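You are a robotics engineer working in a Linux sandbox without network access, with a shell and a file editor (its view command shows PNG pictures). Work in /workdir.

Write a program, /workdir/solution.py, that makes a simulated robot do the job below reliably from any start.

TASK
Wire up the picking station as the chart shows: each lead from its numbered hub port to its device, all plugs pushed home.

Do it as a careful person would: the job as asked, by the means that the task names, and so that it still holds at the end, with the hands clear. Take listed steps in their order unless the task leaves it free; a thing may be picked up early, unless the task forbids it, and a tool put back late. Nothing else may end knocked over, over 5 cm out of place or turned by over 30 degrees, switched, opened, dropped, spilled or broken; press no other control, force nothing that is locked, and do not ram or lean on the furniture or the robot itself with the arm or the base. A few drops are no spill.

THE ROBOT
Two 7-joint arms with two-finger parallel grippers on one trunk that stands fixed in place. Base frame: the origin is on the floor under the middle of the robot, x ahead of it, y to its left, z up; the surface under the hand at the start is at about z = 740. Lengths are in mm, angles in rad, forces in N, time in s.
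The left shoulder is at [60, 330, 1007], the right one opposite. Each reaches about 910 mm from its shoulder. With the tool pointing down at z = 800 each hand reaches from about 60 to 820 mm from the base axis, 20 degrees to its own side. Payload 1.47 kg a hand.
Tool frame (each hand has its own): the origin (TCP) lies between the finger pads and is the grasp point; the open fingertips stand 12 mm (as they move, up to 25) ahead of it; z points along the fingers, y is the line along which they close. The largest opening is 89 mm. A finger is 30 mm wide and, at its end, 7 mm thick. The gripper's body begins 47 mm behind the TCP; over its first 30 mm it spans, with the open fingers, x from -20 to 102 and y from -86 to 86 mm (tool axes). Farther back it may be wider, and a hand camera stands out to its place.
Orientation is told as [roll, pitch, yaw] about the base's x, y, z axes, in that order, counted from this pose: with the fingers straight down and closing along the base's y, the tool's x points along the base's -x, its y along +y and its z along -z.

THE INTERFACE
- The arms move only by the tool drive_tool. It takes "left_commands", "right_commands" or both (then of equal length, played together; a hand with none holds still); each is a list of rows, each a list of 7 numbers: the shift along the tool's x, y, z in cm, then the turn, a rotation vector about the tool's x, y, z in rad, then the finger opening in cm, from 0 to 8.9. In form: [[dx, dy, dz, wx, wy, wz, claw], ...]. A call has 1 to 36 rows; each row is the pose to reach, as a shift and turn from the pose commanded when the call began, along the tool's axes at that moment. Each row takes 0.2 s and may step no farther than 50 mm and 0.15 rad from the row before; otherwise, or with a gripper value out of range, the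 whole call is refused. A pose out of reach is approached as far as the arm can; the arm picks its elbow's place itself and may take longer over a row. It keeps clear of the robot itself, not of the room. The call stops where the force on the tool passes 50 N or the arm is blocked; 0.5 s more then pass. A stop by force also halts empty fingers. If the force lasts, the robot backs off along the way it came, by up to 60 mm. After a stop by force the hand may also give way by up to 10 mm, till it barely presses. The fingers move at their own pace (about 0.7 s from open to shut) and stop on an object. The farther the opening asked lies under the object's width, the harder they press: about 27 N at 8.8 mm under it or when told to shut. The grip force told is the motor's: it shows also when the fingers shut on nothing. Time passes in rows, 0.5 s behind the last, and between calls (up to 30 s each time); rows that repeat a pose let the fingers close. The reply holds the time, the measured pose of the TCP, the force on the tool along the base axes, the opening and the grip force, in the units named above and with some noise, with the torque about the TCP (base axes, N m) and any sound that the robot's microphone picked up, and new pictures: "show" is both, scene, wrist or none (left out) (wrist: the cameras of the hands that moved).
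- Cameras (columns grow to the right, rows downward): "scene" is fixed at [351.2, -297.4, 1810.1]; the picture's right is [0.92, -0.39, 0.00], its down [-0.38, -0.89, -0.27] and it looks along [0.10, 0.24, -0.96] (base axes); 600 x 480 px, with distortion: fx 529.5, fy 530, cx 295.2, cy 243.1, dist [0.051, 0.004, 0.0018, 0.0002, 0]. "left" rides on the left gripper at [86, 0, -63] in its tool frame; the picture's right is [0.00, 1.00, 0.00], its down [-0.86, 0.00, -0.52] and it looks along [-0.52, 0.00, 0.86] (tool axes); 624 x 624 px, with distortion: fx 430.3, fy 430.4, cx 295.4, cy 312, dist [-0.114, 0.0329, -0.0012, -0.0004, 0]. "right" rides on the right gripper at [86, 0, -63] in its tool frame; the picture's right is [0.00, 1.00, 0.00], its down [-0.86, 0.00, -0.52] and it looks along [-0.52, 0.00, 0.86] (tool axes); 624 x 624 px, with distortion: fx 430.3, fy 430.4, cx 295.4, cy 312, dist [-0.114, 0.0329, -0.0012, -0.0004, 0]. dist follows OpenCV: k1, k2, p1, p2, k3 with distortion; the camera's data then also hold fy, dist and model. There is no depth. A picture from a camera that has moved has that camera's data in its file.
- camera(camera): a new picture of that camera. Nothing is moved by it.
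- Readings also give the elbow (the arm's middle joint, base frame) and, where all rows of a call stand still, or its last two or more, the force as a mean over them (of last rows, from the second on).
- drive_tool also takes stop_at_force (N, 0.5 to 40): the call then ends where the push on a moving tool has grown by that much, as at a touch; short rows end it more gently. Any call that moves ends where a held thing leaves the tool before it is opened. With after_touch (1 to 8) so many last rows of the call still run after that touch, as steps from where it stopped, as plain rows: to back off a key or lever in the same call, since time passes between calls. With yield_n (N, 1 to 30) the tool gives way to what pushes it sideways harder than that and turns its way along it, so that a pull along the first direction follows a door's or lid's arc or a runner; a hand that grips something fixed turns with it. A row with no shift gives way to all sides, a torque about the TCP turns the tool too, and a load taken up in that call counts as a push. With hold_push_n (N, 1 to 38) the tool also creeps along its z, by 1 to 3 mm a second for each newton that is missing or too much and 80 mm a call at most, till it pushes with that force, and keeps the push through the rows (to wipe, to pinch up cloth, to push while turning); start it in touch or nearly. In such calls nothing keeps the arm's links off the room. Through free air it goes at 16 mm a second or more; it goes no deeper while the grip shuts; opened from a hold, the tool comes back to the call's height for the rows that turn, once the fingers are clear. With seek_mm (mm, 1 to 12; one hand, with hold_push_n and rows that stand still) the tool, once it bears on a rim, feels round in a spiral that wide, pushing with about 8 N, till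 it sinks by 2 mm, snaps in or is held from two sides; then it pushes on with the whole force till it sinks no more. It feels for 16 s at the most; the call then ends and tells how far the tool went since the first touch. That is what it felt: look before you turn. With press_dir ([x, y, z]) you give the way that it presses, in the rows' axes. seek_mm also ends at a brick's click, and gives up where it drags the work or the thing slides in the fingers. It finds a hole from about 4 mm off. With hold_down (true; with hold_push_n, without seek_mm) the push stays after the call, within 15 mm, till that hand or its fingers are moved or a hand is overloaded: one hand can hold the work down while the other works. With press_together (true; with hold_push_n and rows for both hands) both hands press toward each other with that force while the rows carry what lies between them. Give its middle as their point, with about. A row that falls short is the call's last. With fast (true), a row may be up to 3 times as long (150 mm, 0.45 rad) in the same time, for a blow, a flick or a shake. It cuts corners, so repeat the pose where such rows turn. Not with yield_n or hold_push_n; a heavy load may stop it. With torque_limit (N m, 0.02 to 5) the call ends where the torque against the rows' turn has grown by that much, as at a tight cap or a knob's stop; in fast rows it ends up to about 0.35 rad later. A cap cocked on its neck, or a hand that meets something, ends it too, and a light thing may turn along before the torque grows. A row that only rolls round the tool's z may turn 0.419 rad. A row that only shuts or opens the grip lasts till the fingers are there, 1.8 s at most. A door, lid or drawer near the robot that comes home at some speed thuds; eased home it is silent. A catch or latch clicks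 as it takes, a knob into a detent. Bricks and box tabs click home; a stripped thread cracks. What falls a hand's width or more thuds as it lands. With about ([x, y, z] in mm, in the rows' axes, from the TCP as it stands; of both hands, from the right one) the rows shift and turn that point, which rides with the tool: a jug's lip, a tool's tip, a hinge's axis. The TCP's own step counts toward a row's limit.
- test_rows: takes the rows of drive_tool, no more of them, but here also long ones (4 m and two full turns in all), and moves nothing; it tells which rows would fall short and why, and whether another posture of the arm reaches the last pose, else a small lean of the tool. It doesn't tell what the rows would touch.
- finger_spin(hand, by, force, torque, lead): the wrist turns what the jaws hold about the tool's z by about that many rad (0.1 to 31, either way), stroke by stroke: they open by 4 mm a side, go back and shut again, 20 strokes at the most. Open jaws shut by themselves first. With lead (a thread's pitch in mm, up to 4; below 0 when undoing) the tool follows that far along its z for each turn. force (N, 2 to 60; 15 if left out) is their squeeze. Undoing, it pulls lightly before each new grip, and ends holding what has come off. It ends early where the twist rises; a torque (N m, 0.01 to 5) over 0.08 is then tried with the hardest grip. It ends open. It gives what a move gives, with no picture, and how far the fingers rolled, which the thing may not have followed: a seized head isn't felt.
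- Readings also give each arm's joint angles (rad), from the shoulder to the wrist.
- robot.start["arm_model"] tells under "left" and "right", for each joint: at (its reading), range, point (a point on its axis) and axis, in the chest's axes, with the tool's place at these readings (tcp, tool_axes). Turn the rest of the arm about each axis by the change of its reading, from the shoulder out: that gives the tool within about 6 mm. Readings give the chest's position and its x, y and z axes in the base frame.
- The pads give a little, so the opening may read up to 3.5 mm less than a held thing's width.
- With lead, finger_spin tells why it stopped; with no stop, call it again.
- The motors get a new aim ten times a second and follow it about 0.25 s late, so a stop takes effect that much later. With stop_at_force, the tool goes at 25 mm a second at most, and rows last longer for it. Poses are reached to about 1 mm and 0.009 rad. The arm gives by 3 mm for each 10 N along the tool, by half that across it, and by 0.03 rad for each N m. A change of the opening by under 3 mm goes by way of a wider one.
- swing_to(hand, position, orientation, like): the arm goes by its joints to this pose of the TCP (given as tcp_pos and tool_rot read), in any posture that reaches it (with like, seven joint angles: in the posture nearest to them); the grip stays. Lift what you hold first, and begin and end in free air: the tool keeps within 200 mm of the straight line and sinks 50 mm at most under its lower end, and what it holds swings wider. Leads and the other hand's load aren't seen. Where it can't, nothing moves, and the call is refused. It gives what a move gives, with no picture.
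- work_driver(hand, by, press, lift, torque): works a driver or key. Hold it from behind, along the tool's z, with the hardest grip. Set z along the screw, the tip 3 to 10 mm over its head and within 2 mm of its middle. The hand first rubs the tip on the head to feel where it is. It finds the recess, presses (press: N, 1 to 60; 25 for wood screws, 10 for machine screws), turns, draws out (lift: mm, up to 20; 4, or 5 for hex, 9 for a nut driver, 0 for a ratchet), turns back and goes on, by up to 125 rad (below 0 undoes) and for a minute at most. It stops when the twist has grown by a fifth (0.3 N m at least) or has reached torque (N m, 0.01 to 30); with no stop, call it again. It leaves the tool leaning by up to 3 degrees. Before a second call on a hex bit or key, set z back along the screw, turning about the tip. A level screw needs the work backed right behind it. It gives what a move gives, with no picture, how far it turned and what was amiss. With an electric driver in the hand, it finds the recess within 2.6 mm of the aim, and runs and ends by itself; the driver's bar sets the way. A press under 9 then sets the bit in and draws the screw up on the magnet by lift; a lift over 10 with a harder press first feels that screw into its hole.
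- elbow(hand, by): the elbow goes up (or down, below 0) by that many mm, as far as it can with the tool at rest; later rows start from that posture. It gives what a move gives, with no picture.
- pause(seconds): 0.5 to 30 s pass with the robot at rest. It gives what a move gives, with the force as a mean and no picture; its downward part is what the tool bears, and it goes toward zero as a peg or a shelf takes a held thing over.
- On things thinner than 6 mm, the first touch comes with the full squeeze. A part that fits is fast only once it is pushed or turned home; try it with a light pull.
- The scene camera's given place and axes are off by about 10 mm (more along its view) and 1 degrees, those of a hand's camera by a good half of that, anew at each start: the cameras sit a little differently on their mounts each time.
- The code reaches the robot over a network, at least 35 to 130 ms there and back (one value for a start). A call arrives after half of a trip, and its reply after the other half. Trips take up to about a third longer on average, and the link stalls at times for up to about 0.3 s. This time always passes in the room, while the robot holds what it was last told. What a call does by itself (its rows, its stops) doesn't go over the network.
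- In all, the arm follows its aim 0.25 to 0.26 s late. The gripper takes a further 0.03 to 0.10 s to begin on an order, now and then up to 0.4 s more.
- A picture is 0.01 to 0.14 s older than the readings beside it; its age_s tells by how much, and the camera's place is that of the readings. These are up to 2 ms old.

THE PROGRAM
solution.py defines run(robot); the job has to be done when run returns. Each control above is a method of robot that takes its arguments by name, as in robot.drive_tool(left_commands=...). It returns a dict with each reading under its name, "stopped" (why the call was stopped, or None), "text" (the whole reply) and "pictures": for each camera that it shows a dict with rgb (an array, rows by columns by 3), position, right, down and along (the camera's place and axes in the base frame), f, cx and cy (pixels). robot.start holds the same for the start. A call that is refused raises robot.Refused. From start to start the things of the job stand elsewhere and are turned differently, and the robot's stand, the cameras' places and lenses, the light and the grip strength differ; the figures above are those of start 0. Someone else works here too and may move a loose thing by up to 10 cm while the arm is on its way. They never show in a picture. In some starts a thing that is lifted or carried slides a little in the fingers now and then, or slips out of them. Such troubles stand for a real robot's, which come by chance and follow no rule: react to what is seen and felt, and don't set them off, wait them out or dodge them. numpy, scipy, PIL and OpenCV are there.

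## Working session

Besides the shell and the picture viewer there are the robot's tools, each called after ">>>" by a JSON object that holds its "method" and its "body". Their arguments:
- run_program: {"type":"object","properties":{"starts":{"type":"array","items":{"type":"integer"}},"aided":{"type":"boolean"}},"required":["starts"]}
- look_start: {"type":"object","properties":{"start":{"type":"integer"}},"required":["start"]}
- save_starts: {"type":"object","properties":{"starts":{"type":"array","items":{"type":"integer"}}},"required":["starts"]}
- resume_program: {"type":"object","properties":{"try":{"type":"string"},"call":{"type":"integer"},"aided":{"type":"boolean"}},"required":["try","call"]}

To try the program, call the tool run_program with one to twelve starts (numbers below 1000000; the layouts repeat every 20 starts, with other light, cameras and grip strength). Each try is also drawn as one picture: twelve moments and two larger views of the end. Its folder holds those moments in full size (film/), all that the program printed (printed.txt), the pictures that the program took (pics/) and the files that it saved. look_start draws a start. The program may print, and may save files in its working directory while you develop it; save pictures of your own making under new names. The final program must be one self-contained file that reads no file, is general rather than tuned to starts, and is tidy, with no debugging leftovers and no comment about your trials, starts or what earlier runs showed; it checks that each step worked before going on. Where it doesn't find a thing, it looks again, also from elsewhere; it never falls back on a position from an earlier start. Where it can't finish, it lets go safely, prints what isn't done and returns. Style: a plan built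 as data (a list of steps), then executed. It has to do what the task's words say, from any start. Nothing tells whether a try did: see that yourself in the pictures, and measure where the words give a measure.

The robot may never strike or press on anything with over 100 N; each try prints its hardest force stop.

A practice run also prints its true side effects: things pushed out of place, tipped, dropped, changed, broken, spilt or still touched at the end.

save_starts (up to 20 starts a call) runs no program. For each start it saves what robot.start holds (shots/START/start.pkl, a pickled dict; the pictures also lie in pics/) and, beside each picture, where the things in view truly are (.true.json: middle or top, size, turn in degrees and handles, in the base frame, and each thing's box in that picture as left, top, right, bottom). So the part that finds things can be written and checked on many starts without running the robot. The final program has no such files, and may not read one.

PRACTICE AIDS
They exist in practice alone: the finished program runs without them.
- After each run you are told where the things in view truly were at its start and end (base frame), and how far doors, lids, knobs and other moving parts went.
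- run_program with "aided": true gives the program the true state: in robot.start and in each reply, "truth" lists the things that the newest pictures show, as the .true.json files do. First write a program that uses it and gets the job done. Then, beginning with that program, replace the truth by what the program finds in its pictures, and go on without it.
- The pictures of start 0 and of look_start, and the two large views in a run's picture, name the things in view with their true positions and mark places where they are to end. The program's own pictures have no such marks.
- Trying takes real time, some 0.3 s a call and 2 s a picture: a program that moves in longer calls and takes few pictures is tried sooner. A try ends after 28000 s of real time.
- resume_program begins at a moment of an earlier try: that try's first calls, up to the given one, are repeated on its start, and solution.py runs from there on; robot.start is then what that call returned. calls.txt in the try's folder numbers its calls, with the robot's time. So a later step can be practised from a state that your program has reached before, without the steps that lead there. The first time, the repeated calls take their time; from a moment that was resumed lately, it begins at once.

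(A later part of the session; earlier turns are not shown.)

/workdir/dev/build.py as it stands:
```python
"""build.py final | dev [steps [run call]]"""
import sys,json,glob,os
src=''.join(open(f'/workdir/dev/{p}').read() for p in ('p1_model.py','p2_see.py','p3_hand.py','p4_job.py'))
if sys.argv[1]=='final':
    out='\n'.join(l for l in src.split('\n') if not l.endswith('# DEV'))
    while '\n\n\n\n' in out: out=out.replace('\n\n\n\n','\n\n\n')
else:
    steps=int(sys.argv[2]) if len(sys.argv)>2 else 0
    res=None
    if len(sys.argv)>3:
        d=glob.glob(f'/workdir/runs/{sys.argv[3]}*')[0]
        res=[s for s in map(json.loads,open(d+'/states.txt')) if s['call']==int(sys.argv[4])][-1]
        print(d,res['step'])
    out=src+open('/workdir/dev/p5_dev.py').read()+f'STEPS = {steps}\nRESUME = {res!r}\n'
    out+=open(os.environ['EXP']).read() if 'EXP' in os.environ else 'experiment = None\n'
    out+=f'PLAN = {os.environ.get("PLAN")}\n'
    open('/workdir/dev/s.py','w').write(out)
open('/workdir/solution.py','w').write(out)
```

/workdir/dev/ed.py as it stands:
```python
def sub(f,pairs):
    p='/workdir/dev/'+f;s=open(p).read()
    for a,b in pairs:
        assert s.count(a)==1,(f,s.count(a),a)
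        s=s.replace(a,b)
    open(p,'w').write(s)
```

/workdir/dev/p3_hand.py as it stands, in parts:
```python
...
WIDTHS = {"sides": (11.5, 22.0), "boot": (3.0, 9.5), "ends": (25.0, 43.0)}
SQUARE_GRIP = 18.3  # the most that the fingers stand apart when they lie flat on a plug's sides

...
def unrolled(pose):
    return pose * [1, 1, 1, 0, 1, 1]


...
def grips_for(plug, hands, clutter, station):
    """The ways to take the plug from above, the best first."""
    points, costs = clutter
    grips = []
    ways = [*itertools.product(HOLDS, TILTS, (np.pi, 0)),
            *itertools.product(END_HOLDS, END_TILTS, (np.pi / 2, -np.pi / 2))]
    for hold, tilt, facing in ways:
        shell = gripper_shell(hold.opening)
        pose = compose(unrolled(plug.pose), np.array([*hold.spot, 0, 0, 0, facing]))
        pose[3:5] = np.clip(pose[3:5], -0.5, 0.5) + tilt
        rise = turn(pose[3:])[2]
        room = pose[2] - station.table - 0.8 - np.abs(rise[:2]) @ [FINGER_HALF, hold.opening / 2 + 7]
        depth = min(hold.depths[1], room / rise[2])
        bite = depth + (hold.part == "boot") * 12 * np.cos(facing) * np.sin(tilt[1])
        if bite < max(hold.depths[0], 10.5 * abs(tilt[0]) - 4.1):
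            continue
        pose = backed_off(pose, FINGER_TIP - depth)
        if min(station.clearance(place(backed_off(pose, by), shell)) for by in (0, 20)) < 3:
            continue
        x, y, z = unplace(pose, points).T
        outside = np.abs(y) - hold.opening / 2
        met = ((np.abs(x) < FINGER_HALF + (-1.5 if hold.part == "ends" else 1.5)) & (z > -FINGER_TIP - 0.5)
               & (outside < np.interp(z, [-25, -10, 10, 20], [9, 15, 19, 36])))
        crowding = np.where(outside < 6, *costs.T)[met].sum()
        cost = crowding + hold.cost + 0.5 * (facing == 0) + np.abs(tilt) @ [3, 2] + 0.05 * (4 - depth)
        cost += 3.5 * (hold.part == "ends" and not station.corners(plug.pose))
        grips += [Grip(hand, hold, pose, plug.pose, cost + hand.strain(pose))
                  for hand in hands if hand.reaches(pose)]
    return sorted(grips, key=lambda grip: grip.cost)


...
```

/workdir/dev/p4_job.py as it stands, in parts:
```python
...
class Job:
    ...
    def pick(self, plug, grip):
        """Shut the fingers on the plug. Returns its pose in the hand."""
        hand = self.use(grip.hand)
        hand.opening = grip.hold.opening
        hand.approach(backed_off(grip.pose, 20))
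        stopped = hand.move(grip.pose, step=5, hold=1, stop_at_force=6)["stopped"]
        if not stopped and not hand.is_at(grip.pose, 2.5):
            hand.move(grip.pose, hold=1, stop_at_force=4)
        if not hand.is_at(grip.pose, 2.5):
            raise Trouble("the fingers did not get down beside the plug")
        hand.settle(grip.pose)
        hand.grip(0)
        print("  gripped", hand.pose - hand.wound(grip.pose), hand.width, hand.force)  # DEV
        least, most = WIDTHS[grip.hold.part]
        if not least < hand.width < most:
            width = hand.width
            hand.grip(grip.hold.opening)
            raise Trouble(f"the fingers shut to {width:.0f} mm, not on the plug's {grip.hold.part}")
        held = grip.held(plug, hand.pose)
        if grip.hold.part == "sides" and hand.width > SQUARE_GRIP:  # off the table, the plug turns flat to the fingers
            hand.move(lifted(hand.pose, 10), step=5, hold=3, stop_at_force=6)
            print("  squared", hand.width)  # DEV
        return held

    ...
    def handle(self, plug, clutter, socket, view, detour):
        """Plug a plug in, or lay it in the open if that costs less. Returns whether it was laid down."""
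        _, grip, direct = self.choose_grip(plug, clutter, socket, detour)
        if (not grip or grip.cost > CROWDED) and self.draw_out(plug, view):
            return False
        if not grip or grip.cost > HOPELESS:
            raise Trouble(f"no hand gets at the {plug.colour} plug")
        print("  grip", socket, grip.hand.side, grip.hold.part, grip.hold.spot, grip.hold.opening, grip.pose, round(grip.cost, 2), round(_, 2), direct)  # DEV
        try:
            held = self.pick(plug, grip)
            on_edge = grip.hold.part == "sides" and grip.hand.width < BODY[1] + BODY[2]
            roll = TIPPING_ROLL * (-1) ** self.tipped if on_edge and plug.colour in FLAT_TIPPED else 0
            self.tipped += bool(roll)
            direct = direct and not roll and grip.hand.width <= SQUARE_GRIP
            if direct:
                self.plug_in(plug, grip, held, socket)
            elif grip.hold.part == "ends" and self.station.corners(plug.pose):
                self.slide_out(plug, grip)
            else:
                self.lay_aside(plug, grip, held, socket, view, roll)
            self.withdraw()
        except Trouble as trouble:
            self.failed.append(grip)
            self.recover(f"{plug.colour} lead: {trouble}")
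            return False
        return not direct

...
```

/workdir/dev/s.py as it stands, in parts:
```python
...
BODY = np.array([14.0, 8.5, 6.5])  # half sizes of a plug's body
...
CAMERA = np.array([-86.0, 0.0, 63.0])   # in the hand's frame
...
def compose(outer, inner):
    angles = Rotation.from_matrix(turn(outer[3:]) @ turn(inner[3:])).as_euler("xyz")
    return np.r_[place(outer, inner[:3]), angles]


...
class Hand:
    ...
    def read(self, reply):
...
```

View /workdir/runs/036_start152/film.png

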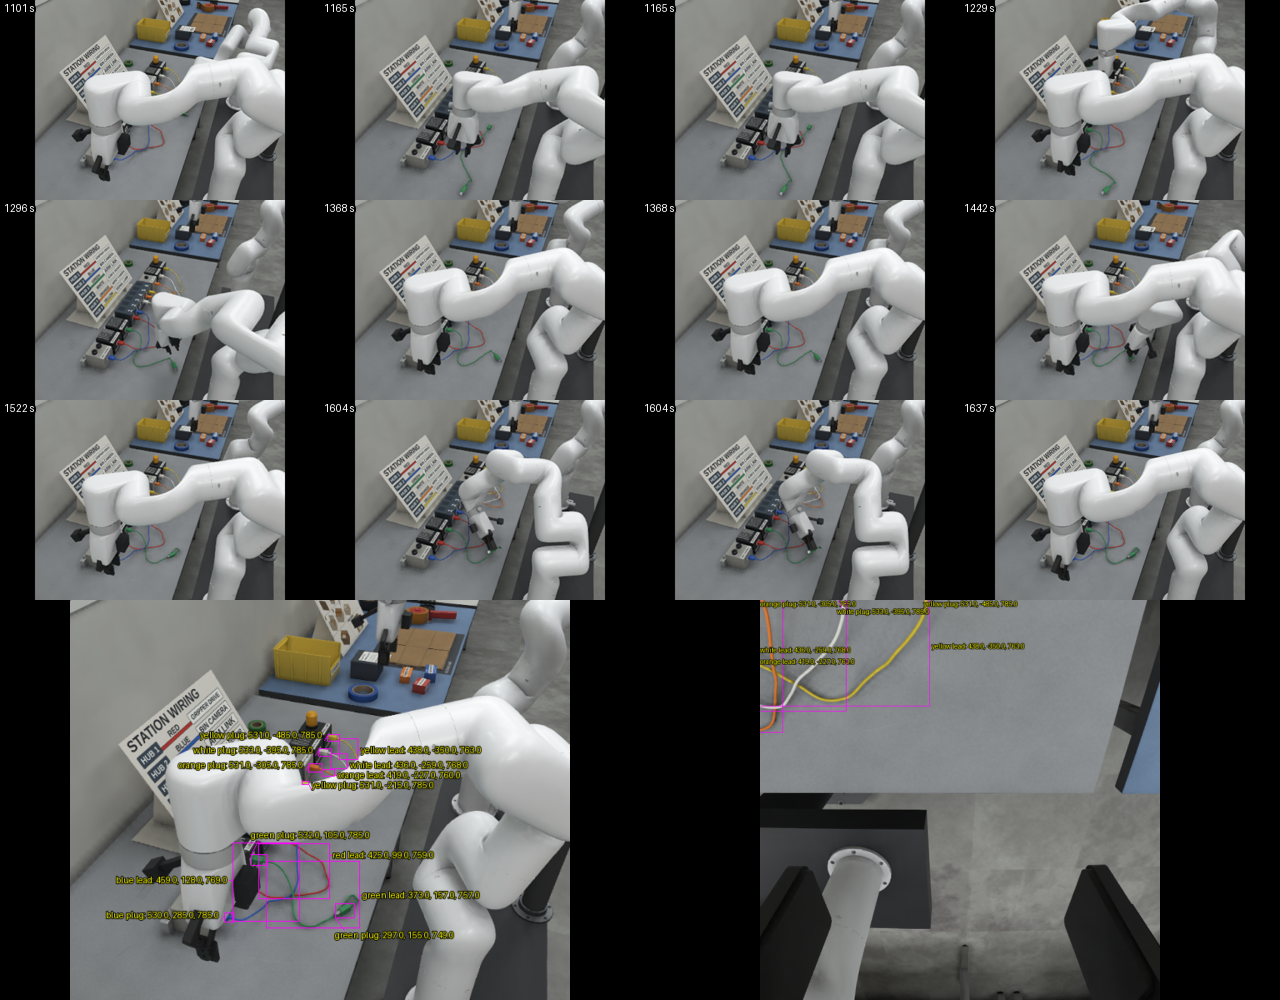

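```bash
cd /workdir; head -3 runs/036_start152/calls.txt | cut -c1-200; grep -n "^43[01]\b" runs/036_start152/calls.txt | cut -c1-200; tail -1 runs/036_start152/calls.txt | cut -c1-200
python3 - <<'E'
import glob,re,collections
c=collections.Counter(); rolls=[]
for d in sorted(glob.glob('/workdir/runs/0[23]*')):
    try: L=open(d+'/printed.txt').read().split('\n')
    except: continue
    part=None; close=None
    for i,l in enumerate(L):
        if l.startswith('  close'): close=l
        if l.startswith('  grip '): part='sides' in l; gl=l
        m=re.match(r'  gripped \[.*?\] ([\d.]+)',l)
        if m and part:
            w=float(m.group(1)); c[round(w*2)/2]+=1
            if w<16.5 or w>19.9: print(d[-12:],w,gl[:100],'|',close[:130], '|', L[i+1][:30])
print(sorted(c.items()))
E
```

```text
1 5.2 s drive_tool
2 6.4 s drive_tool
3 8.6 s drive_tool
430:430 1156.1 s drive_tool
431:431 1164.9 s drive_tool
597 1636.7 s drive_tool
032_start152 13.2   grip ARM LINK right sides (-6.5, 0) 27.0 [ 302.42 -192.24  769.65    0.      0.02   -2.94] 1.22 3. |   close #294 gr[-247.5, -94.4, 8.5]r-1.54p0.02h-168m0.10 |   lay aside at [-227.49  -54.3
032_start152 12.8   grip ARM LINK right sides (-6.5, 0) 27.0 [ 322.22 -160.32  770.02    0.     -0.05    0.03] 0.76 2. |   close #311 gr[-227.2, -61.4, 8.7]r-1.56p0.05h-178m0.13 |   lay aside at [-227.19  -51.3
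032_start152 13.1   grip ARM LINK right sides (-6.5, 0) 27.0 [ 323.4  -142.16  770.43   -0.     -0.02   -0.17] 0.81 2. |   close #341 gr[-226.4, -42.0, 9.2]r1.57p0.02h170m0.13 |   lay aside at [-226.39  -42.0
032_start152 13.5   grip ARM LINK right sides (-6.5, 0) 27.0 [ 323.03 -149.8   769.94    0.     -0.03   -0.15] 0.79 2. |   close #359 gr[-226.5, -49.8, 8.7]r1.54p0.03h171m0.14 |   lay aside at [-226.55  -49.8
032_start152 13.0   grip ARM LINK right sides (-6.5, 0) 27.0 [ 324.78 -139.48  769.94   -0.     -0.04   -0.13] 0.81 2. |   close #378 gr[-224.7, -39.6, 8.6]r1.57p0.04h173m0.12 |   lay aside at [-224.72  -39.6
032_start152 13.0   grip ARM LINK right sides (-6.5, 0) 27.0 [ 322.74 -145.71  770.03   -0.     -0.04   -0.13] 0.79 2. |   close #398 gr[-226.7, -45.9, 8.7]r1.55p0.04h173m0.14 |   lay aside at [-226.74  -45.8
032_start152 13.1   grip ARM LINK right sides (-6.5, 0) 27.0 [ 326.37 -135.83  769.47    0.     -0.02   -0.16] 0.83 2. |   close #434 gr[-223.5, -35.8, 8.3]r-1.57p0.02h171m0.11 |   lay aside at [-223.52  -35.7
032_start152 12.8   grip ARM LINK right sides (-6.5, 0) 27.0 [ 325.54 -142.52  769.74    0.     -0.03   -0.17] 0.81 2. |   close #458 gr[-224.1, -42.4, 8.5]r1.57p0.03h170m0.12 |   lay aside at [-224.12  -42.4
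032_start152 13.2   grip ARM LINK right sides (-6.5, 0) 27.0 [ 330.13 -129.93  769.44    0.      0.     -0.23] 0.87 2. |   close #477 gr[-220.2, -29.3, 8.4]r1.56p-0.00h167m0.11 |   lay aside at [-220.17  -29.3
032_start152 13.4   grip ARM LINK right sides (-6.5, 0) 27.0 [ 326.84 -137.59  769.99    0.     -0.02   -0.2 ] 0.83 2. |   close #495 gr[-223.1, -37.3, 8.8]r1.57p0.02h169m0.12 |   lay aside at [-223.07  -37.2
032_start152 13.0   grip ARM LINK right sides (-6.5, 0) 27.0 [ 330.83 -127.49  769.67    0.     -0.     -0.22] 0.87 2. |   close #512 gr[-219.3, -27.0, 8.6]r1.57p0.00h167m0.12 |   lay aside at [-219.32  -26.9
032_start152 13.1   grip ARM LINK right sides (-6.5, 0) 27.0 [ 328.23 -134.61  769.73    0.     -0.01   -0.22] 0.85 2. |   close #544 gr[-221.8, -34.1, 8.6]r1.56p0.01h167m0.12 |   lay aside at [-221.81  -34.1
032_start152 13.3   grip ARM LINK right sides (-6.5, 0) 27.0 [ 332.72 -123.93  769.8    -0.     -0.01   -0.24] 0.88 2. |   close #562 gr[-217.2, -23.3, 8.6]r1.56p0.01h166m0.12 |   lay aside at [-217.19  -23.3
032_start152 13.2   grip ARM LINK right sides (-6.5, 0) 27.0 [ 329.72 -130.82  769.65   -0.     -0.01   -0.22] 0.86 2. |   close #578 gr[-220.4, -30.3, 8.5]r-1.56p0.01h167m0.13 |   lay aside at [-220.36  -30.3
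032_start152 13.2   grip ARM LINK right sides (-6.5, 0) 27.0 [ 332.38 -123.3   769.57    0.      0.     -0.29] 0.89 2. |   close #595 gr[-217.8, -22.3, 8.5]r1.56p-0.00h163m0.12 |   lay aside at [-217.76  -22.3
032_start152 13.2   grip ARM LINK right sides (-6.5, 0) 27.0 [ 329.89 -129.64  769.41    0.      0.01   -0.24] 0.87 2. |   close #612 gr[-220.5, -28.9, 8.4]r-1.57p-0.01h166m0.12 |   lay aside at [-220.48  -28.9
032_start152 13.4   grip ARM LINK right sides (-6.5, 0) 27.0 [ 333.09 -120.29  769.38    0.      0.02   -0.33] 0.9 2.7 |   close #641 gr[-217.2, -19.0, 8.4]r1.57p-0.02h161m0.11 |   lay aside at [-217.24  -18.9
032_start152 13.5   grip ARM LINK right sides (-6.5, 0) 27.0 [ 331.77 -126.53  769.32    0.      0.01   -0.22] 0.88 2. |   close #659 gr[-218.6, -26.0, 8.3]r-1.57p-0.01h168m0.11 |   lay aside at [-218.62  -26. 
034_start152 13.3   grip ARM LINK right sides (-6.5, 0) 27.0 [ 331.82 -124.61  769.28    0.      0.02   -0.28] 0.89 2. |   close #471 gr[-218.7, -23.5, 8.3]r-1.57p-0.02h164m0.11 |   lay aside at [-218.66  -23.4
034_start152 13.3   grip ARM LINK right sides (-6.5, 0) 27.0 [ 330.61 -133.7   769.45    0.      0.02   -0.26] 0.87 2. |   close #490 gr[-219.9, -32.7, 8.5]r-1.56p-0.02h165m0.12 |   lay aside at [-219.89  -32.6
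034_start152 12.9   grip ARM LINK right sides (-6.5, 0) 27.0 [ 335.3  -123.59  769.42    0.      0.     -0.3 ] 0.9 2.7 |   close #510 gr[-214.8, -22.4, 8.4]r-1.56p-0.00h163m0.12 |   lay aside at [-214.85  -22.4
036_start152 21.3   grip HUB 3 left sides (-6.5, 0) 27.0 [340.3  358.29 773.84   0.    -0.13  -2.09] 0.76 2.58 True |   close #460 gr[-201.7, 460.4, 12.1]r-0.74p0.13h60m0.10 |   squared 21.3
036_start152 21.4   grip HUB 3 left sides (-6.5, 0) 27.0 [277.1  212.09 775.     0.2    0.04   2.32] 2.05 3.86 True |   close #478 gr[-273.5, 312.2, 13.0]r-0.64p0.21h133m0.11 |   squared 21.4
036_start152 14.0   grip HUB 3 right sides (-6.5, 0) 22 [295.45 168.58 774.02   0.2   -0.2   -0.7 ] 2.62 4.15 True |   close #494 gr[-247.5, 272.3, 12.5]r-0.71p0.20h140m0.11 |   lay aside at [-227.45  292.2
036_start152 20.7   grip HUB 3 right sides (-6.5, 0) 27.0 [279.34 158.08 773.9    0.     0.13  -0.61] 2.81 4.34 True |   close #516 gr[-271.9, 262.3, 11.8]r-0.47p0.19h145m0.09 |   squared 20.7
036_start152 15.0   grip HUB 3 right sides (-6.5, 0) 22 [297.56 166.59 773.98   0.2   -0.19  -0.65] 2.48 4.01 True |   close #535 gr[-245.8, 270.5, 12.5]r-0.58p0.19h143m0.10 |   pushed [-8.93  0.95 -0.43  0
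036_start152 14.8   grip HUB 3 right sides (-6.5, 0) 22 [287.06 157.97 771.81   0.35  -0.02  -2.28] 3.8 5.33 True |   close #559 gr[-246.6, 256.3, 9.2]r1.56p0.02h50m0.15 |   lay aside at [-246.64  256.2
036_start152 13.1   grip HUB 3 left sides (-6.5, 0) 22 [288.02 153.47 773.68  -0.2   -0.1    0.87] 3.81 5.63 True |   close #576 gr[-246.6, 256.1, 11.0]r1.29p-0.10h50m0.18 |   lay aside at [-246.57  256.1
[(13.0, 15), (13.5, 7), (14.0, 1), (15.0, 2), (16.5, 51), (17.0, 297), (17.5, 128), (18.0, 41), (18.5, 10), (20.5, 1), (21.5, 2)]
```

```bash
cd /workdir; python3 - <<'E'
import glob,re,collections
for d in sorted(glob.glob('/workdir/runs/0[123]*')):
    if '152' in d: continue
    try: L=open(d+'/printed.txt').read().split('\n')
    except: continue
    close=None; step=None
    for i,l in enumerate(L):
        if l.startswith('=='): step=l
        if l.startswith('  close'): close=l
        if l.startswith('  grip '):
            m=re.search(r'\[\s*([-\d.]+)\s+([-\d.]+)\s+([-\d.]+)\s+([-\d.]+)',l)
            P=re.findall(r'(\w\w)\[([-\d.]+), ([-\d.]+), ([-\d.]+)\]r([-\d.]+)p([-\d.]+)h([-\d]+)m([\d.]+)',close)
            sock=l.split()[1]+' '+l.split()[2]
            col={'HUB 1':'re','GRIPPER DRIVE':'re','HUB 2':'bl','BIN CAMERA':'bl','HUB 3':'gr','ARM LINK':'gr','HUB 4':'wh','FORCE SENSOR':'wh','HUB 5':'or','WRIST CAMERA':'or','HUB 6':'ye','SIGNAL LAMP':'ye'}.get(sock)
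            P=[p for p in P if p[0]==col and abs(float(p[4]))>0.17]
            if P:
                g=next((x for x in L[i:i+6] if 'gripped' in x),'')
                print(d[-12:],P,l[7:95],g[-30:])
E
```

```text
/013_start23 [('gr', '-262.5', '306.3', '9.0', '-1.55', '0.04', '118', '0.13')] ARM LINK left boot (-31, 0) 12 [347.95 327.32 769.42   0.     0.13  -1.08] 2.03 6.03 Fal  0.  ] 8.2 [-0.25  0.33  0.06]
/013_start23 [('gr', '-238.0', '308.0', '10.7', '1.55', '0.12', '105', '0.13')] ARM LINK left boot (-31, 0) 12 [364.16 331.03 773.62   0.    -0.12  -1.31] 2.42 6.87 Fal -0.  ] 7.8 [-0.13 -0.25  0.06]
/013_start23 [('gr', '-231.7', '315.2', '30.0', '0.97', '-0.54', '125', '0.10')] ARM LINK left sides (16, 0) 23 [359.57 370.7  800.61  -0.     0.33  -0.96] 17.4 21.4 Fal 
/013_start23 [('gr', '-230.8', '314.0', '28.8', '0.87', '-0.70', '133', '0.08')] ARM LINK left ends (0, -9) 35 [380.   360.43 794.23   0.5    0.     0.75] 12.82 16.82 Fa 
/013_start23 [('gr', '-230.3', '315.0', '27.1', '0.92', '-0.55', '126', '0.10')] ARM LINK left ends (0, -9) 35 [379.84 359.61 792.49  -0.5    0.    -2.51] 19.28 23.28 Fa 
/013_start23 [('gr', '-230.9', '313.8', '29.3', '0.87', '-0.71', '133', '0.08')] ARM LINK left sides (16, 0) 23 [358.45 370.06 803.16   0.    -0.18   2.32] 11.39 15.39 F 
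/013_start30 [('bl', '-178.8', '158.3', '8.3', '0.22', '-0.05', '-89', '0.10')] BIN CAMERA left sides (-6.5, 0) 22 [424.35 165.8  771.06   0.35   0.05   1.58] 5.67 7.18 -0.  ] 0.0 [-0.06  0.16  0.97]
/013_start30 [('bl', '-197.3', '131.5', '9.4', '0.50', '-0.00', '-128', '0.15')] BIN CAMERA left boot (-31, 0) 12 [405.22 155.11 771.96   0.35   0.32  -2.24] 17.32 21.32 01 -0.  ] 0.2 [0.65 1.05 3.77]
/013_start30 [('bl', '-197.2', '131.7', '10.3', '-0.73', '-0.02', '-128', '0.15')] BIN CAMERA left boot (-31, 0) 12 [408.96 158.   770.57  -0.35  -0.15   0.9 ] 19.39 23.53 01 -0.  ] 0.2 [0.65 1.05 3.77]
/013_start30 [('bl', '-189.0', '117.2', '14.2', '1.27', '-0.25', '-133', '0.09')] BIN CAMERA left sides (-6.5, 0) 22 [414.13 125.86 775.62   0.     0.25   0.83] 8.36 9.89 0.  ] 13.3 [-0.04 -0.04 -0.02]
/013_start30 [('bl', '-217.9', '216.0', '8.6', '1.53', '0.02', '155', '0.14')] BIN CAMERA left boot (-31, 0) 12 [402.86 199.59 768.37  -0.2    0.02   2.71] 12.63 16.63  0.  ] 7.5 [ 0.22 -2.66  7.21]
/017_start66 [('bl', '-287.5', '333.8', '8.4', '1.56', '-0.03', '161', '0.13')] HUB 2 right boot -31 12 [236.74 223.1  767.32   0.     0.03  -0.34] 16.41 20.41 False -0.  ] 7.6 [-0.1   0.37 -0.19]
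/017_start66 [('bl', '-230.7', '354.0', '8.3', '-1.55', '0.01', '143', '0.10')] HUB 2 left boot -31 12 [288.45 235.36 768.36   0.     0.01   2.5 ] 13.41 18.91 False  0.  ] 7.4 [ 0.27 -0.24 -0.07]
/017_start66 [('bl', '-239.4', '342.4', '8.4', '1.52', '0.00', '149', '0.11')] HUB 2 left boot -31 12 [284.58 224.65 768.14   0.    -0.17   2.61] 11.49 18.49 False -0.  ] 7.6 [ 0.01  0.06 -0.03]
/017_start66 [('bl', '-248.1', '331.1', '8.3', '1.53', '-0.01', '156', '0.11')] HUB 2 left boot -31 12 [276.54 221.89 768.19   0.2   -0.01   2.73] 11.87 20.37 False -0.  ] 7.5 [ 0.03 -0.12 -0.04]
/017_start66 [('bl', '-245.9', '323.0', '8.4', '1.54', '-0.01', '160', '0.12')] HUB 2 left boot -31 12 [280.67 219.01 769.17   0.35  -0.01   2.79] 14.5 24.5 False  0.  ] 7.4 [-0.18 -0.24  0.1 ]
/017_start66 [('bl', '-242.7', '325.1', '8.3', '1.53', '-0.01', '160', '0.11')] HUB 2 left boot -31 12 [283.76 221.46 769.06   0.35  -0.01   2.8 ] 13.76 25.26 False  0.  ] 7.3 [ 0.05 -0.3   0.12]
/017_start66 [('bl', '-242.7', '328.9', '8.5', '1.53', '-0.01', '158', '0.11')] HUB 2 left boot -31 12 [283.5  223.73 769.03   0.35  -0.01   2.75] 14.96 27.96 False  0.  ] 7.6 [ 0.01 -0.27 -0.14]
/017_start66 [('bl', '-248.1', '324.5', '8.3', '1.53', '-0.01', '160', '0.13')] HUB 2 left boot -31 12 [278.3  220.55 769.05   0.35  -0.01   2.79] 12.31 26.81 False -0.  ] 7.3 [-0.18 -0.18 -0.04]
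/017_start66 [('bl', '-261.9', '323.2', '8.2', '1.54', '-0.00', '163', '0.12')] HUB 2 right boot -31 12 [264.53 221.22 768.97  -0.35   0.    -0.3 ] 16.34 20.34 False  0.  ] 7.6 [ 0.09 -0.15  0.13]
/017_start66 [('bl', '-254.4', '317.8', '8.3', '1.54', '-0.00', '163', '0.10')] HUB 2 right boot -31 12 [272.06 216.12 769.02  -0.35   0.    -0.29] 17.96 23.46 False    -0.  ] 7.7 [0.   0.22 0.13]
/017_start66 [('bl', '-253.1', '310.7', '8.2', '1.55', '0.00', '166', '0.10')] HUB 2 right boot -31 12 [273.3  210.53 768.97  -0.35  -0.    -0.24] 26.09 33.09 False  0.  ] 7.3 [-0.08  0.18  1.32]
/017_start66 [('bl', '-248.7', '309.6', '8.3', '-1.56', '-0.01', '167', '0.12')] HUB 2 left boot -31 12 [279.75 201.47 768.35   0.    -0.18   2.91] 12.77 21.27 False    -0.  ] 6.6 [0.15 0.05 0.04]
/017_start66 [('bl', '-249.2', '310.5', '8.4', '1.55', '0.02', '169', '0.12')] HUB 2 right sides 17 23 [220.9  215.52 770.7    0.     0.34   2.94] 27.82 37.82 False 
/017_start66 [('bl', '-249.3', '310.6', '8.2', '1.55', '0.00', '169', '0.13')] HUB 2 right boot -31 12 [269.64 215.04 772.27   0.35   0.32   2.94] 25.66 35.66 False -0.01] 6.5 [-0.03  0.01  0.35]
/017_start66 [('bl', '-251.2', '317.6', '8.2', '1.54', '-0.00', '163', '0.11')] HUB 2 right boot -31 12 [271.75 217.77 771.06  -0.35  -0.17  -0.3 ] 21.9 33.4 False  0.  ] 7.7 [-0.11 -0.09  0.36]
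/017_start66 [('bl', '-259.9', '328.8', '8.3', '1.54', '-0.01', '158', '0.11')] HUB 2 left boot -31 12 [266.31 224.42 769.05   0.35  -0.01   2.77] 15.23 26.73 False -0.  ] 7.5 [ 0.1  -0.02  0.  ]
/017_start66 [('bl', '-250.9', '322.6', '8.8', '-1.57', '0.05', '158', '0.12')] HUB 2 left boot -31 12 [274.41 210.12 770.     0.    -0.12   2.76] 6.35 18.29 False -0.  ] 7.8 [-0.08  0.1   0.08]
/017_start66 [('bl', '-253.6', '317.1', '8.2', '1.54', '-0.00', '163', '0.10')] HUB 2 right boot -31 12 [272.85 215.32 768.96   0.35  -0.     2.85] 20.49 34.02 False  0.  ] 7.7 [-0.09 -0.01  0.13]
/017_start66 [('bl', '-249.5', '318.3', '8.2', '1.54', '0.00', '164', '0.12')] HUB 2 left boot -31 12 [276.89 216.69 768.97   0.35   0.     2.85] 16.85 20.85 False -0.  ] 7.4 [ 0.01 -0.04 -0.28]
/017_start66 [('bl', '-251.1', '323.1', '8.4', '1.53', '-0.01', '161', '0.11')] HUB 2 left boot -31 12 [275.45 220.32 769.1    0.35  -0.01   2.81] 13.37 18.87 False  0.  ] 7.6 [-0.02  0.02 -0.11]
/017_start66 [('bl', '-255.5', '315.6', '8.6', '-1.56', '0.04', '164', '0.14')] HUB 2 right sides 17 23 [214.7  222.58 770.46   0.     0.36   2.86] 12.86 19.86 False 
/017_start66 [('bl', '-254.5', '316.5', '8.3', '1.54', '0.01', '164', '0.12')] HUB 2 right boot -31 12 [271.69 215.05 769.11  -0.35  -0.01  -0.28] 18.17 25.17 False  0.  ] 6.7 [-0.19 -0.25  0.07]
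/017_start66 [('bl', '-251.6', '320.0', '8.2', '1.54', '0.00', '163', '0.10')] HUB 2 right boot -31 12 [274.77 218.33 768.99  -0.35  -0.    -0.29] 16.22 24.72 False     0.  ] 7.4 [0.31 0.06 0.2 ]
/017_start66 [('bl', '-254.8', '316.6', '8.2', '1.54', '-0.00', '164', '0.10')] HUB 2 right boot -31 12 [271.72 215.49 769.    -0.35   0.    -0.27] 19.81 29.81 False -0.  ] 7.5 [-0.1   0.09  0.08]
/017_start66 [('bl', '-253.3', '317.9', '8.8', '1.57', '0.04', '164', '0.13')] HUB 2 left boot -31 12 [273.4  208.79 769.63   0.    -0.13   2.87] 8.6 20.1 False  0.  ] 7.6 [-0.08  0.22  0.1 ]
/017_start66 [('bl', '-251.9', '320.7', '8.3', '1.54', '0.01', '164', '0.10')] HUB 2 right boot -31 12 [274.3  219.13 769.06  -0.35  -0.01  -0.29] 16.63 29.63 False  0.  ] 7.0 [-0.19 -0.17 -0.16]
/017_start66 [('bl', '-253.1', '314.1', '8.2', '1.55', '0.00', '165', '0.12')] HUB 2 right boot -31 12 [269.77 215.34 771.12  -0.35  -0.17  -0.26] 26.69 41.19 False     0.  ] 7.7 [0.16 0.1  0.7 ]
/017_start66 [('bl', '-250.1', '317.6', '8.3', '1.54', '0.00', '163', '0.10')] HUB 2 left boot -31 12 [276.22 215.55 769.01   0.35   0.     2.84] 16.08 32.08 False -0.  ] 7.7 [-0.13 -0.01 -0.35]
/017_start66 [('bl', '-247.8', '318.3', '8.2', '1.54', '0.00', '163', '0.10')] HUB 2 left boot -31 12 [278.61 216.68 768.98   0.35   0.     2.85] 19.04 23.04 False  0.01] 7.0 [ 0.06 -0.19  0.03]
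/017_start66 [('bl', '-248.3', '323.1', '8.4', '1.54', '-0.01', '161', '0.15')] HUB 2 left boot -31 12 [278.33 220.29 769.16   0.35  -0.01   2.81] 14.25 19.75 False -0.  ] 7.6 [ 0.09  0.24 -0.03]
/017_start66 [('bl', '-253.8', '318.3', '8.2', '1.54', '0.00', '164', '0.12')] HUB 2 right boot -31 12 [272.59 216.74 768.97  -0.35  -0.    -0.28] 18.97 25.97 False  0.  ] 7.2 [ 0.03 -0.09 -0.07]
/017_start66 [('bl', '-255.8', '311.8', '8.4', '-1.57', '-0.00', '166', '0.14')] HUB 2 left boot -31 12 [272.14 203.34 768.23   0.    -0.17   2.89] 12.7 21.2 False -0.  ] 7.4 [ 0.01 -0.08 -0.1 ]
/017_start66 [('bl', '-254.1', '316.2', '8.6', '1.57', '0.04', '165', '0.13')] HUB 2 left boot -31 12 [272.78 207.45 769.43   0.    -0.13   2.88] 10.2 20.2 False -0.  ] 7.4 [-0.08  0.04 -0.01]
/017_start66 [('bl', '-252.0', '317.7', '8.6', '-1.56', '0.04', '163', '0.13')] HUB 2 left boot -31 12 [274.64 207.83 769.28   0.    -0.13   2.84] 13.73 25.23 False -0.  ] 7.9 [-0.21  0.18 -0.06]
/017_start66 [('bl', '-250.0', '319.8', '8.2', '-1.56', '-0.01', '163', '0.13')] HUB 2 left boot -31 12 [277.69 209.71 768.28   0.    -0.18   2.85] 11.54 24.54 False     0.  ] 7.6 [0.15 0.4  0.07]
/017_start66 [('bl', '-247.5', '323.2', '8.4', '1.53', '-0.01', '163', '0.10')] HUB 2 left boot -31 12 [279.19 221.26 769.14   0.35  -0.01   2.84] 13.19 27.69 False -0.  ] 7.5 [ 0.16 -0.24  0.07]
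/017_start66 [('bl', '-246.9', '328.6', '8.4', '1.54', '-0.01', '159', '0.13')] HUB 2 left boot -31 12 [279.57 224.47 769.13   0.35  -0.01   2.77] 11.25 27.25 False  0.  ] 7.5 [ 0.09 -0.01  0.28]
/017_start66 [('bl', '-238.9', '320.1', '8.4', '1.53', '-0.01', '159', '0.13')] HUB 2 left boot -31 12 [286.22 212.6  768.27   0.2   -0.01   2.77] 12.04 29.54 False -0.  ] 2.9 [-0.03  0.13  0.07]
/017_start72 [('gr', '-240.9', '-93.0', '7.6', '0.19', '0.00', '-132', '0.10')] HUB 3 left boot -31 12 [ 323.49 -169.53  767.19    0.     -0.      0.83] 4.59 8.59 False 01  0.  ] 7.9 [0.25 0.01 0.44]
/017_start72 [('gr', '-122.6', '149.3', '10.5', '1.53', '-0.17', '138', '0.11')] HUB 3 right boot -31 12 [437.96  22.97 768.81   0.35  -0.    -0.73] 7.22 12.72 False    -0.  ] 7.2 [0.18 0.19 0.28]
/017_start72 [('gr', '-161.4', '101.7', '10.7', '-0.46', '0.03', '139', '0.09')] HUB 3 right sides -6.5 27.0 [386.47  -1.72 771.91   0.    -0.03  -0.72] 1.29 2.82 True 
/017_start72 [('gr', '-163.1', '101.6', '9.9', '-0.46', '0.03', '139', '0.09')] HUB 3 left sides -6.5 27.0 [384.9   -1.81 771.12   0.     0.03   2.43] 2.37 4.19 True   -0.  ] 21.5 [0.09 0.23 0.19]
/017_start72 [('gr', '-162.1', '102.7', '10.1', '-0.48', '0.03', '138', '0.09')] HUB 3 right sides -6.5 27.0 [385.84  -0.77 771.37   0.    -0.03  -0.73] 1.89 4.91 True 0.  ] 21.2 [-0.13  0.21 -0.27]
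/017_start72 [('gr', '-161.0', '103.7', '9.8', '-0.49', '0.03', '137', '0.08')] HUB 3 left sides -6.5 27.0 [386.85   0.16 771.02   0.     0.03   2.39] 2.37 5.66 True 0.  ] 21.0 [-0.03  0.02  0.43]
/017_start72 [('gr', '-161.4', '103.4', '9.8', '-0.48', '0.02', '137', '0.09')] HUB 3 right sides -6.5 22 [391.69   5.25 770.86  -0.35  -0.02  -0.76] 3.15 6.2 True 
/017_start72 [('gr', '-163.6', '102.1', '9.7', '-0.47', '0.03', '138', '0.09')] HUB 3 right sides -6.5 27.0 [378.92  -7.32 771.79   0.35  -0.03  -0.73] 2.76 5.85 True 0.  ] 18.3 [ 0.02  0.33 -0.01]
/017_start79 [('wh', '-288.0', '-164.6', '9.3', '-1.55', '0.08', '133', '0.19')] HUB 4 right boot -31 12 [ 280.52 -336.08  771.12   -0.2     0.09   -0.83] 2.7 6.7 False -0.  ] 0.0 [ 0.91 -0.99  3.08]
/017_start79 [('wh', '-287.7', '-162.6', '9.4', '-1.55', '0.09', '137', '0.19')] HUB 4 right boot -31 12 [ 282.19 -332.08  771.52    0.2    -0.08    2.39] 3.2 7.2 False  0.  ] 4.2 [-0.13 -0.64  3.19]
/017_start79 [('wh', '-265.7', '-257.4', '9.0', '0.24', '0.08', '162', '0.11')] HUB 4 left sides -6.5 27.0 [ 284.89 -400.97  772.6    -0.35   -0.08   -0.31] 3.27 5.32 T 
/017_start79 [('wh', '-265.8', '-257.4', '8.7', '0.24', '0.06', '162', '0.08')] HUB 4 left sides -6.5 27.0 [ 285.19 -401.09  772.39    0.35    0.06    2.82] 3.78 5.83 T 0.  ] 17.5 [ 0.05 -0.09 -0.09]
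/017_start79 [('wh', '-281.6', '-253.2', '12.5', '0.23', '0.39', '163', '0.11')] HUB 4 left sides -6.5 27.0 [ 261.56 -398.77  774.19   -0.2    -0.39   -0.3 ] 2.59 4.87 T 
/017_start79 [('wh', '-281.4', '-253.7', '12.5', '0.24', '0.38', '163', '0.11')] HUB 4 left sides -6.5 27.0 [ 261.92 -399.3   774.16    0.2     0.38    2.84] 3.09 5.37 T 
/017_start79 [('gr', '-145.8', '-11.3', '9.4', '0.26', '-0.11', '-57', '0.15')] ARM LINK right sides 17 23 [ 403.07 -184.29  773.31    0.35    0.21   -0.99] 25.91 31.41 0.  ] 17.1 [ 0.05 -0.33  0.09]
/017_start79 [('wh', '-107.0', '-391.5', '8.8', '-1.51', '0.03', '-69', '0.42')] HUB 4 right boot -31 12 [ 425.82 -512.98  769.32    0.     -0.03    1.93] 2.05 6.05 Fals  0.  ] 0.8 [-0.1  -0.14  0.53]
/017_start79 [('wh', '-153.2', '-415.9', '10.2', '-0.36', '-0.08', '-124', '0.27')] HUB 4 right sides -6.5 27.0 [ 394.85 -559.05  770.8    -0.      0.08    0.98] 1.1 2.5 Tr 0.  ] 12.9 [-0.12  0.1  -0.1 ]
023_start105 [('re', '-9.3', '171.6', '8.8', '-1.56', '0.03', '-75', '0.18')] GRIPPER DRIVE left ends (4, -19.2) 50 [511.56 110.92 770.56   0.05   0.32  -2.87] 392.87 -0.01] 0.0 [-1.62  0.71  3.29]
023_start105 [('re', '-7.9', '168.2', '8.6', '1.57', '0.04', '-80', '0.14')] GRIPPER DRIVE left ends (4, -19.2) 50 [512.13 109.69 770.22  -0.04  -0.32   0.17] 335.16 0.  ] 28.0 [-0.65  1.67  3.36]
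023_start111 [('bl', '-216.7', '138.4', '8.8', '-0.26', '0.04', '-96', '0.11')] HUB 2 left sides (-6.5, 0) 27.0 [385.54  92.55 772.     0.35  -0.04   1.47] 3.79 5.55 Tr 0.01] 17.2 [ 0.25  0.07 -0.19]
023_start112 [('re', '-116.7', '269.8', '9.3', '0.42', '0.01', '15', '0.10')] GRIPPER DRIVE left sides (-6.5, 0) 27.0 [421.22 168.19 770.55   0.    -0.01  -2.88] 1.07 0.  ] 18.1 [-0.16  0.02  0.18]
023_start112 [('bl', '-23.5', '335.8', '12.4', '-0.26', '0.25', '8', '0.11')] BIN CAMERA left sides (-6.5, 0) 22 [512.61 234.84 777.93   0.     0.07  -3.01] 62.31 63. 0.  ] 17.1 [-0.21 -0.08  0.32]
023_start112 [('gr', '-179.0', '270.2', '8.8', '0.19', '0.07', '-78', '0.13')] HUB 3 left sides (8, 0) 27.0 [426.69 157.89 771.93   0.35  -0.03   1.29] 3.38 7.38 False 0.01] 18.6 [ 0.25 -0.41  0.07]
032_start145 [('re', '-93.5', '239.0', '8.2', '0.23', '0.01', '-19', '0.11')] HUB 1 left sides (-6.5, 0) 27.0 [442.24 192.68 769.11   0.     0.16   2.82] 1.31 2.86 Tr 0.01] 17.3 [ 0.03  0.05 -0.15]
```

```bash
cd /workdir/dev; python3 - <<'E'
from ed import sub
sub('p3_hand.py',[
('SQUARE_GRIP = 18.3  # the most that the fingers stand apart when they lie flat on a plug\'s sides',
 'SQUARE_GRIP = (15.8, 18.3)  # how far the fingers stand apart when they lie flat on a plug\'s sides\nON_EDGE = 1.1  # the roll from which a plug is taken as standing on its edge'),
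('''        pose = compose(unrolled(plug.pose), np.array([*hold.spot, 0, 0, 0, facing]))
        pose[3:5] = np.clip(pose[3:5], -0.5, 0.5) + tilt
''','''        axes = plug.pose if hold.part == "sides" and abs(plug.pose[3]) < ON_EDGE else unrolled(plug.pose)
        square = compose(axes, np.array([*hold.spot, 0, 0, 0, facing]))
        pose = np.r_[square[:3], np.clip(square[3:5], -0.5, 0.5) + tilt, square[5]]
        askew = abs(pose[3] - square[3])
'''),
('10.5 * abs(tilt[0]) - 4.1','10.5 * askew - 4.1'),
('np.abs(tilt) @ [3, 2] + 0.05','3 * askew + 2 * abs(tilt[1]) + 0.05'),
])
sub('p4_job.py',[
('hand.width > SQUARE_GRIP:  # off the table, the plug turns flat to the fingers','hand.width > SQUARE_GRIP[1]:  # off the table, it turns flat to the fingers'),
('grip.hand.width < BODY[1] + BODY[2]','grip.hand.width < SQUARE_GRIP[0]'),
('grip.hand.width <= SQUARE_GRIP','grip.hand.width <= SQUARE_GRIP[1]'),
])
E
grep -n SQUARE_GRIP p*.py; PLAN='[("wire","green",("HUB 3","ARM LINK")),("inspect",),("park",)]' python3 build.py dev 0 036_start152 431
```

```text
p3_hand.py:231:SQUARE_GRIP = (15.8, 18.3)  # how far the fingers stand apart when they lie flat on a plug's sides
p4_job.py:326:        if grip.hold.part == "sides" and hand.width > SQUARE_GRIP[1]:  # off the table, it turns flat to the fingers
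p4_job.py:457:            on_edge = grip.hold.part == "sides" and grip.hand.width < SQUARE_GRIP[0]
p4_job.py:460:            direct = direct and not roll and grip.hand.width <= SQUARE_GRIP[1]
/workdir/runs/036_start152 ['wire', ['green', ['HUB 3', 'ARM LINK']]]
```

>>> {"method": "resume_program", "body": {"try": "runs/036_start152", "call": 431}}

```text
start 152: the program ran to its end; ended at 1391 s after 78 calls; force stops 0; side effects: none; picture: runs/037_start152/film.png
truly, at the start (base frame, mm): blue lead middle [376.0, 194.0, 742.0]; blue plug middle [285.0, 114.0, 746.0], turned 144.0 degrees; blue plug middle [320.0, 87.0, 746.0], turned 142.0 degrees; red lead middle [389.0, 269.0, 745.0]; red plug middle [425.0, 151.0, 747.0], turned -152.0 degrees; red plug middle [476.0, 183.0, 747.0], turned -146.0 degrees; green lead middle [378.0, -100.0, 742.0]; green plug middle [322.0, -211.0, 746.0], turned 169.0 degrees; green plug middle [378.0, -224.0, 747.0], turned 167.0 degrees; orange lead middle [402.0, -118.0, 743.0]; orange plug middle [421.0, 2.0, 747.0], turned -20.0 degrees; orange plug middle [461.0, -14.0, 746.0], turned -23.0 degrees; white lead middle [281.0, -418.0, 742.0]; white plug middle [296.0, -296.0, 746.0], turned -17.0 degrees; white plug middle [338.0, -309.0, 746.0], turned -17.0 degrees; yellow lead middle [422.0, -425.0, 742.0]
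truly, at the end (base frame, mm): blue lead middle [459.0, 128.0, 769.0]; blue plug middle [530.0, 285.0, 785.0], turned -90.0 degrees; red lead middle [425.0, 99.0, 757.0]; red plug middle [531.0, 195.0, 785.0], turned -90.0 degrees; green lead middle [444.0, 14.0, 764.0]; green plug middle [532.0, 105.0, 785.0], turned 90.0 degrees; orange lead middle [420.0, -221.0, 760.0]; orange plug middle [531.0, -305.0, 785.0], turned -90.0 degrees; white lead middle [436.0, -259.0, 768.0]; white plug middle [533.0, -395.0, 785.0], turned -90.0 degrees; yellow lead middle [438.0, -350.0, 762.0]; yellow plug middle [531.0, -215.0, 785.0], turned -90.0 degrees; yellow plug middle [531.0, -485.0, 785.0], turned -90.0 degrees
      3.14] [ 0.4  -0.53 -0.69  2.08 -0.33  1.49 -0.2 ]
  overview #434 gr[-148.1, 75.1, 6.5]r0.00p0.00h-78m0.13
  close #437 gr[-147.9, 75.4, 6.5]r0.00p0.00h-79m0.12
  followed 437 None 0
  grip ARM LINK left sides (-6.5, 0) 27.0 [394.74 -17.29 767.57   0.     0.     1.77] 1.35 2.84 True
  gripped [ 0.16 -0.31 -0.07  0.    0.    0.  ] 17.3 [-0.06 -0.15  0.18]
   heard 446 snap
  pushed [ 0.33 -0.73 -0.1  -0.   -0.01 -0.01] [-2.6 -0.7 -0.2] snap True
  overview #450 
  overview #451 
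  overview #454 gr[-206.5, 461.9, 6.5]r0.00p0.00h50m0.27
  close #457 gr[-205.1, 462.1, 11.7]r-0.74p0.12h60m0.11
  followed 457 {'blue': [237, 277]} 27.8
  grip HUB 3 left sides (-6.5, 0) 27.0 [334.   361.27 773.13   0.15  -0.12  -2.09] 2.4 4.22 True
  gripped [ 0.2  -0.27 -0.73 -0.    0.    0.  ] 20.9 [-0.13  0.38  0.07]
  squared 20.9
  lay aside at [-175.08  322.13    6.5 ] 1.0554307050844147 0
   ! 464 ['stopped in row 5 (left hand): the held thing left the tool; the commanded pose is now the measured one']
green lead: the left hand did not get to [365.5  217.54 791.8    0.     0.    -2.09]: stopped in row 5 (left hand): the held thing left the tool; the commanded pose is now the measured one
  overview #468 gr[-241.6, 445.6, 6.5]r0.00p0.00h82m0.25
  close #471 gr[-239.0, 446.9, 11.5]r-0.37p0.20h96m0.12
  followed 472 {'blue': [238, 278]} 25.3
  grip HUB 3 left sides (-6.5, 0) 27.0 [304.58 345.74 773.48   0.02  -0.2   -1.47] 2.39 4.22 True
  gripped [ 0.42  0.36 -0.48 -0.   -0.    0.  ] 20.8 [-0.19 -0.11 -0.05]
  squared 20.8
  lay aside at [-188.99  316.84    6.5 ] 1.670379892947111 0
  overview #488 gr[-272.5, 303.6, 6.5]r0.00p0.00h130m0.26
  close #491 gr[-269.5, 304.7, 11.5]r-0.42p0.20h145m0.10
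  followed 491 {} 35.4
  grip HUB 3 left sides (-6.5, 0) 27.0 [273.52 194.49 774.55  -0.42   0.03   2.53] 1.9 3.72 True
  gripped [ 0.48  0.01  0.25  0.   -0.01 -0.  ] 17.4 [0.08 0.34 0.22]
   heard 499 snap
  pushed [ 2.61 -1.14  0.67  0.    0.01 -0.01] [-1.8  0.1 -0.6] snap True
== inspect () call 501 t 1367.9
  inspect {'BIN CAMERA': np.float64(-1.0), 'GRIPPER DRIVE': np.float64(-1.0), 'ARM LINK': np.float64(-1.25)} 503
  inspect {'HUB 1': np.float64(0.25), 'HUB 2': np.float64(0.75), 'HUB 3': np.float64(0.25)} 505
  inspect {'HUB 6': np.float64(0.0), 'HUB 5': np.float64(0.5), 'HUB 4': np.float64(0.25)} 506
  inspect {'SIGNAL LAMP': np.float64(0.0), 'FORCE SENSOR': np.float64(0.25), 'WRIST CAMERA': np.float64(0.25)} 507
== park () call 507 t 1384.6
== end () call 509 t 1390.6
```

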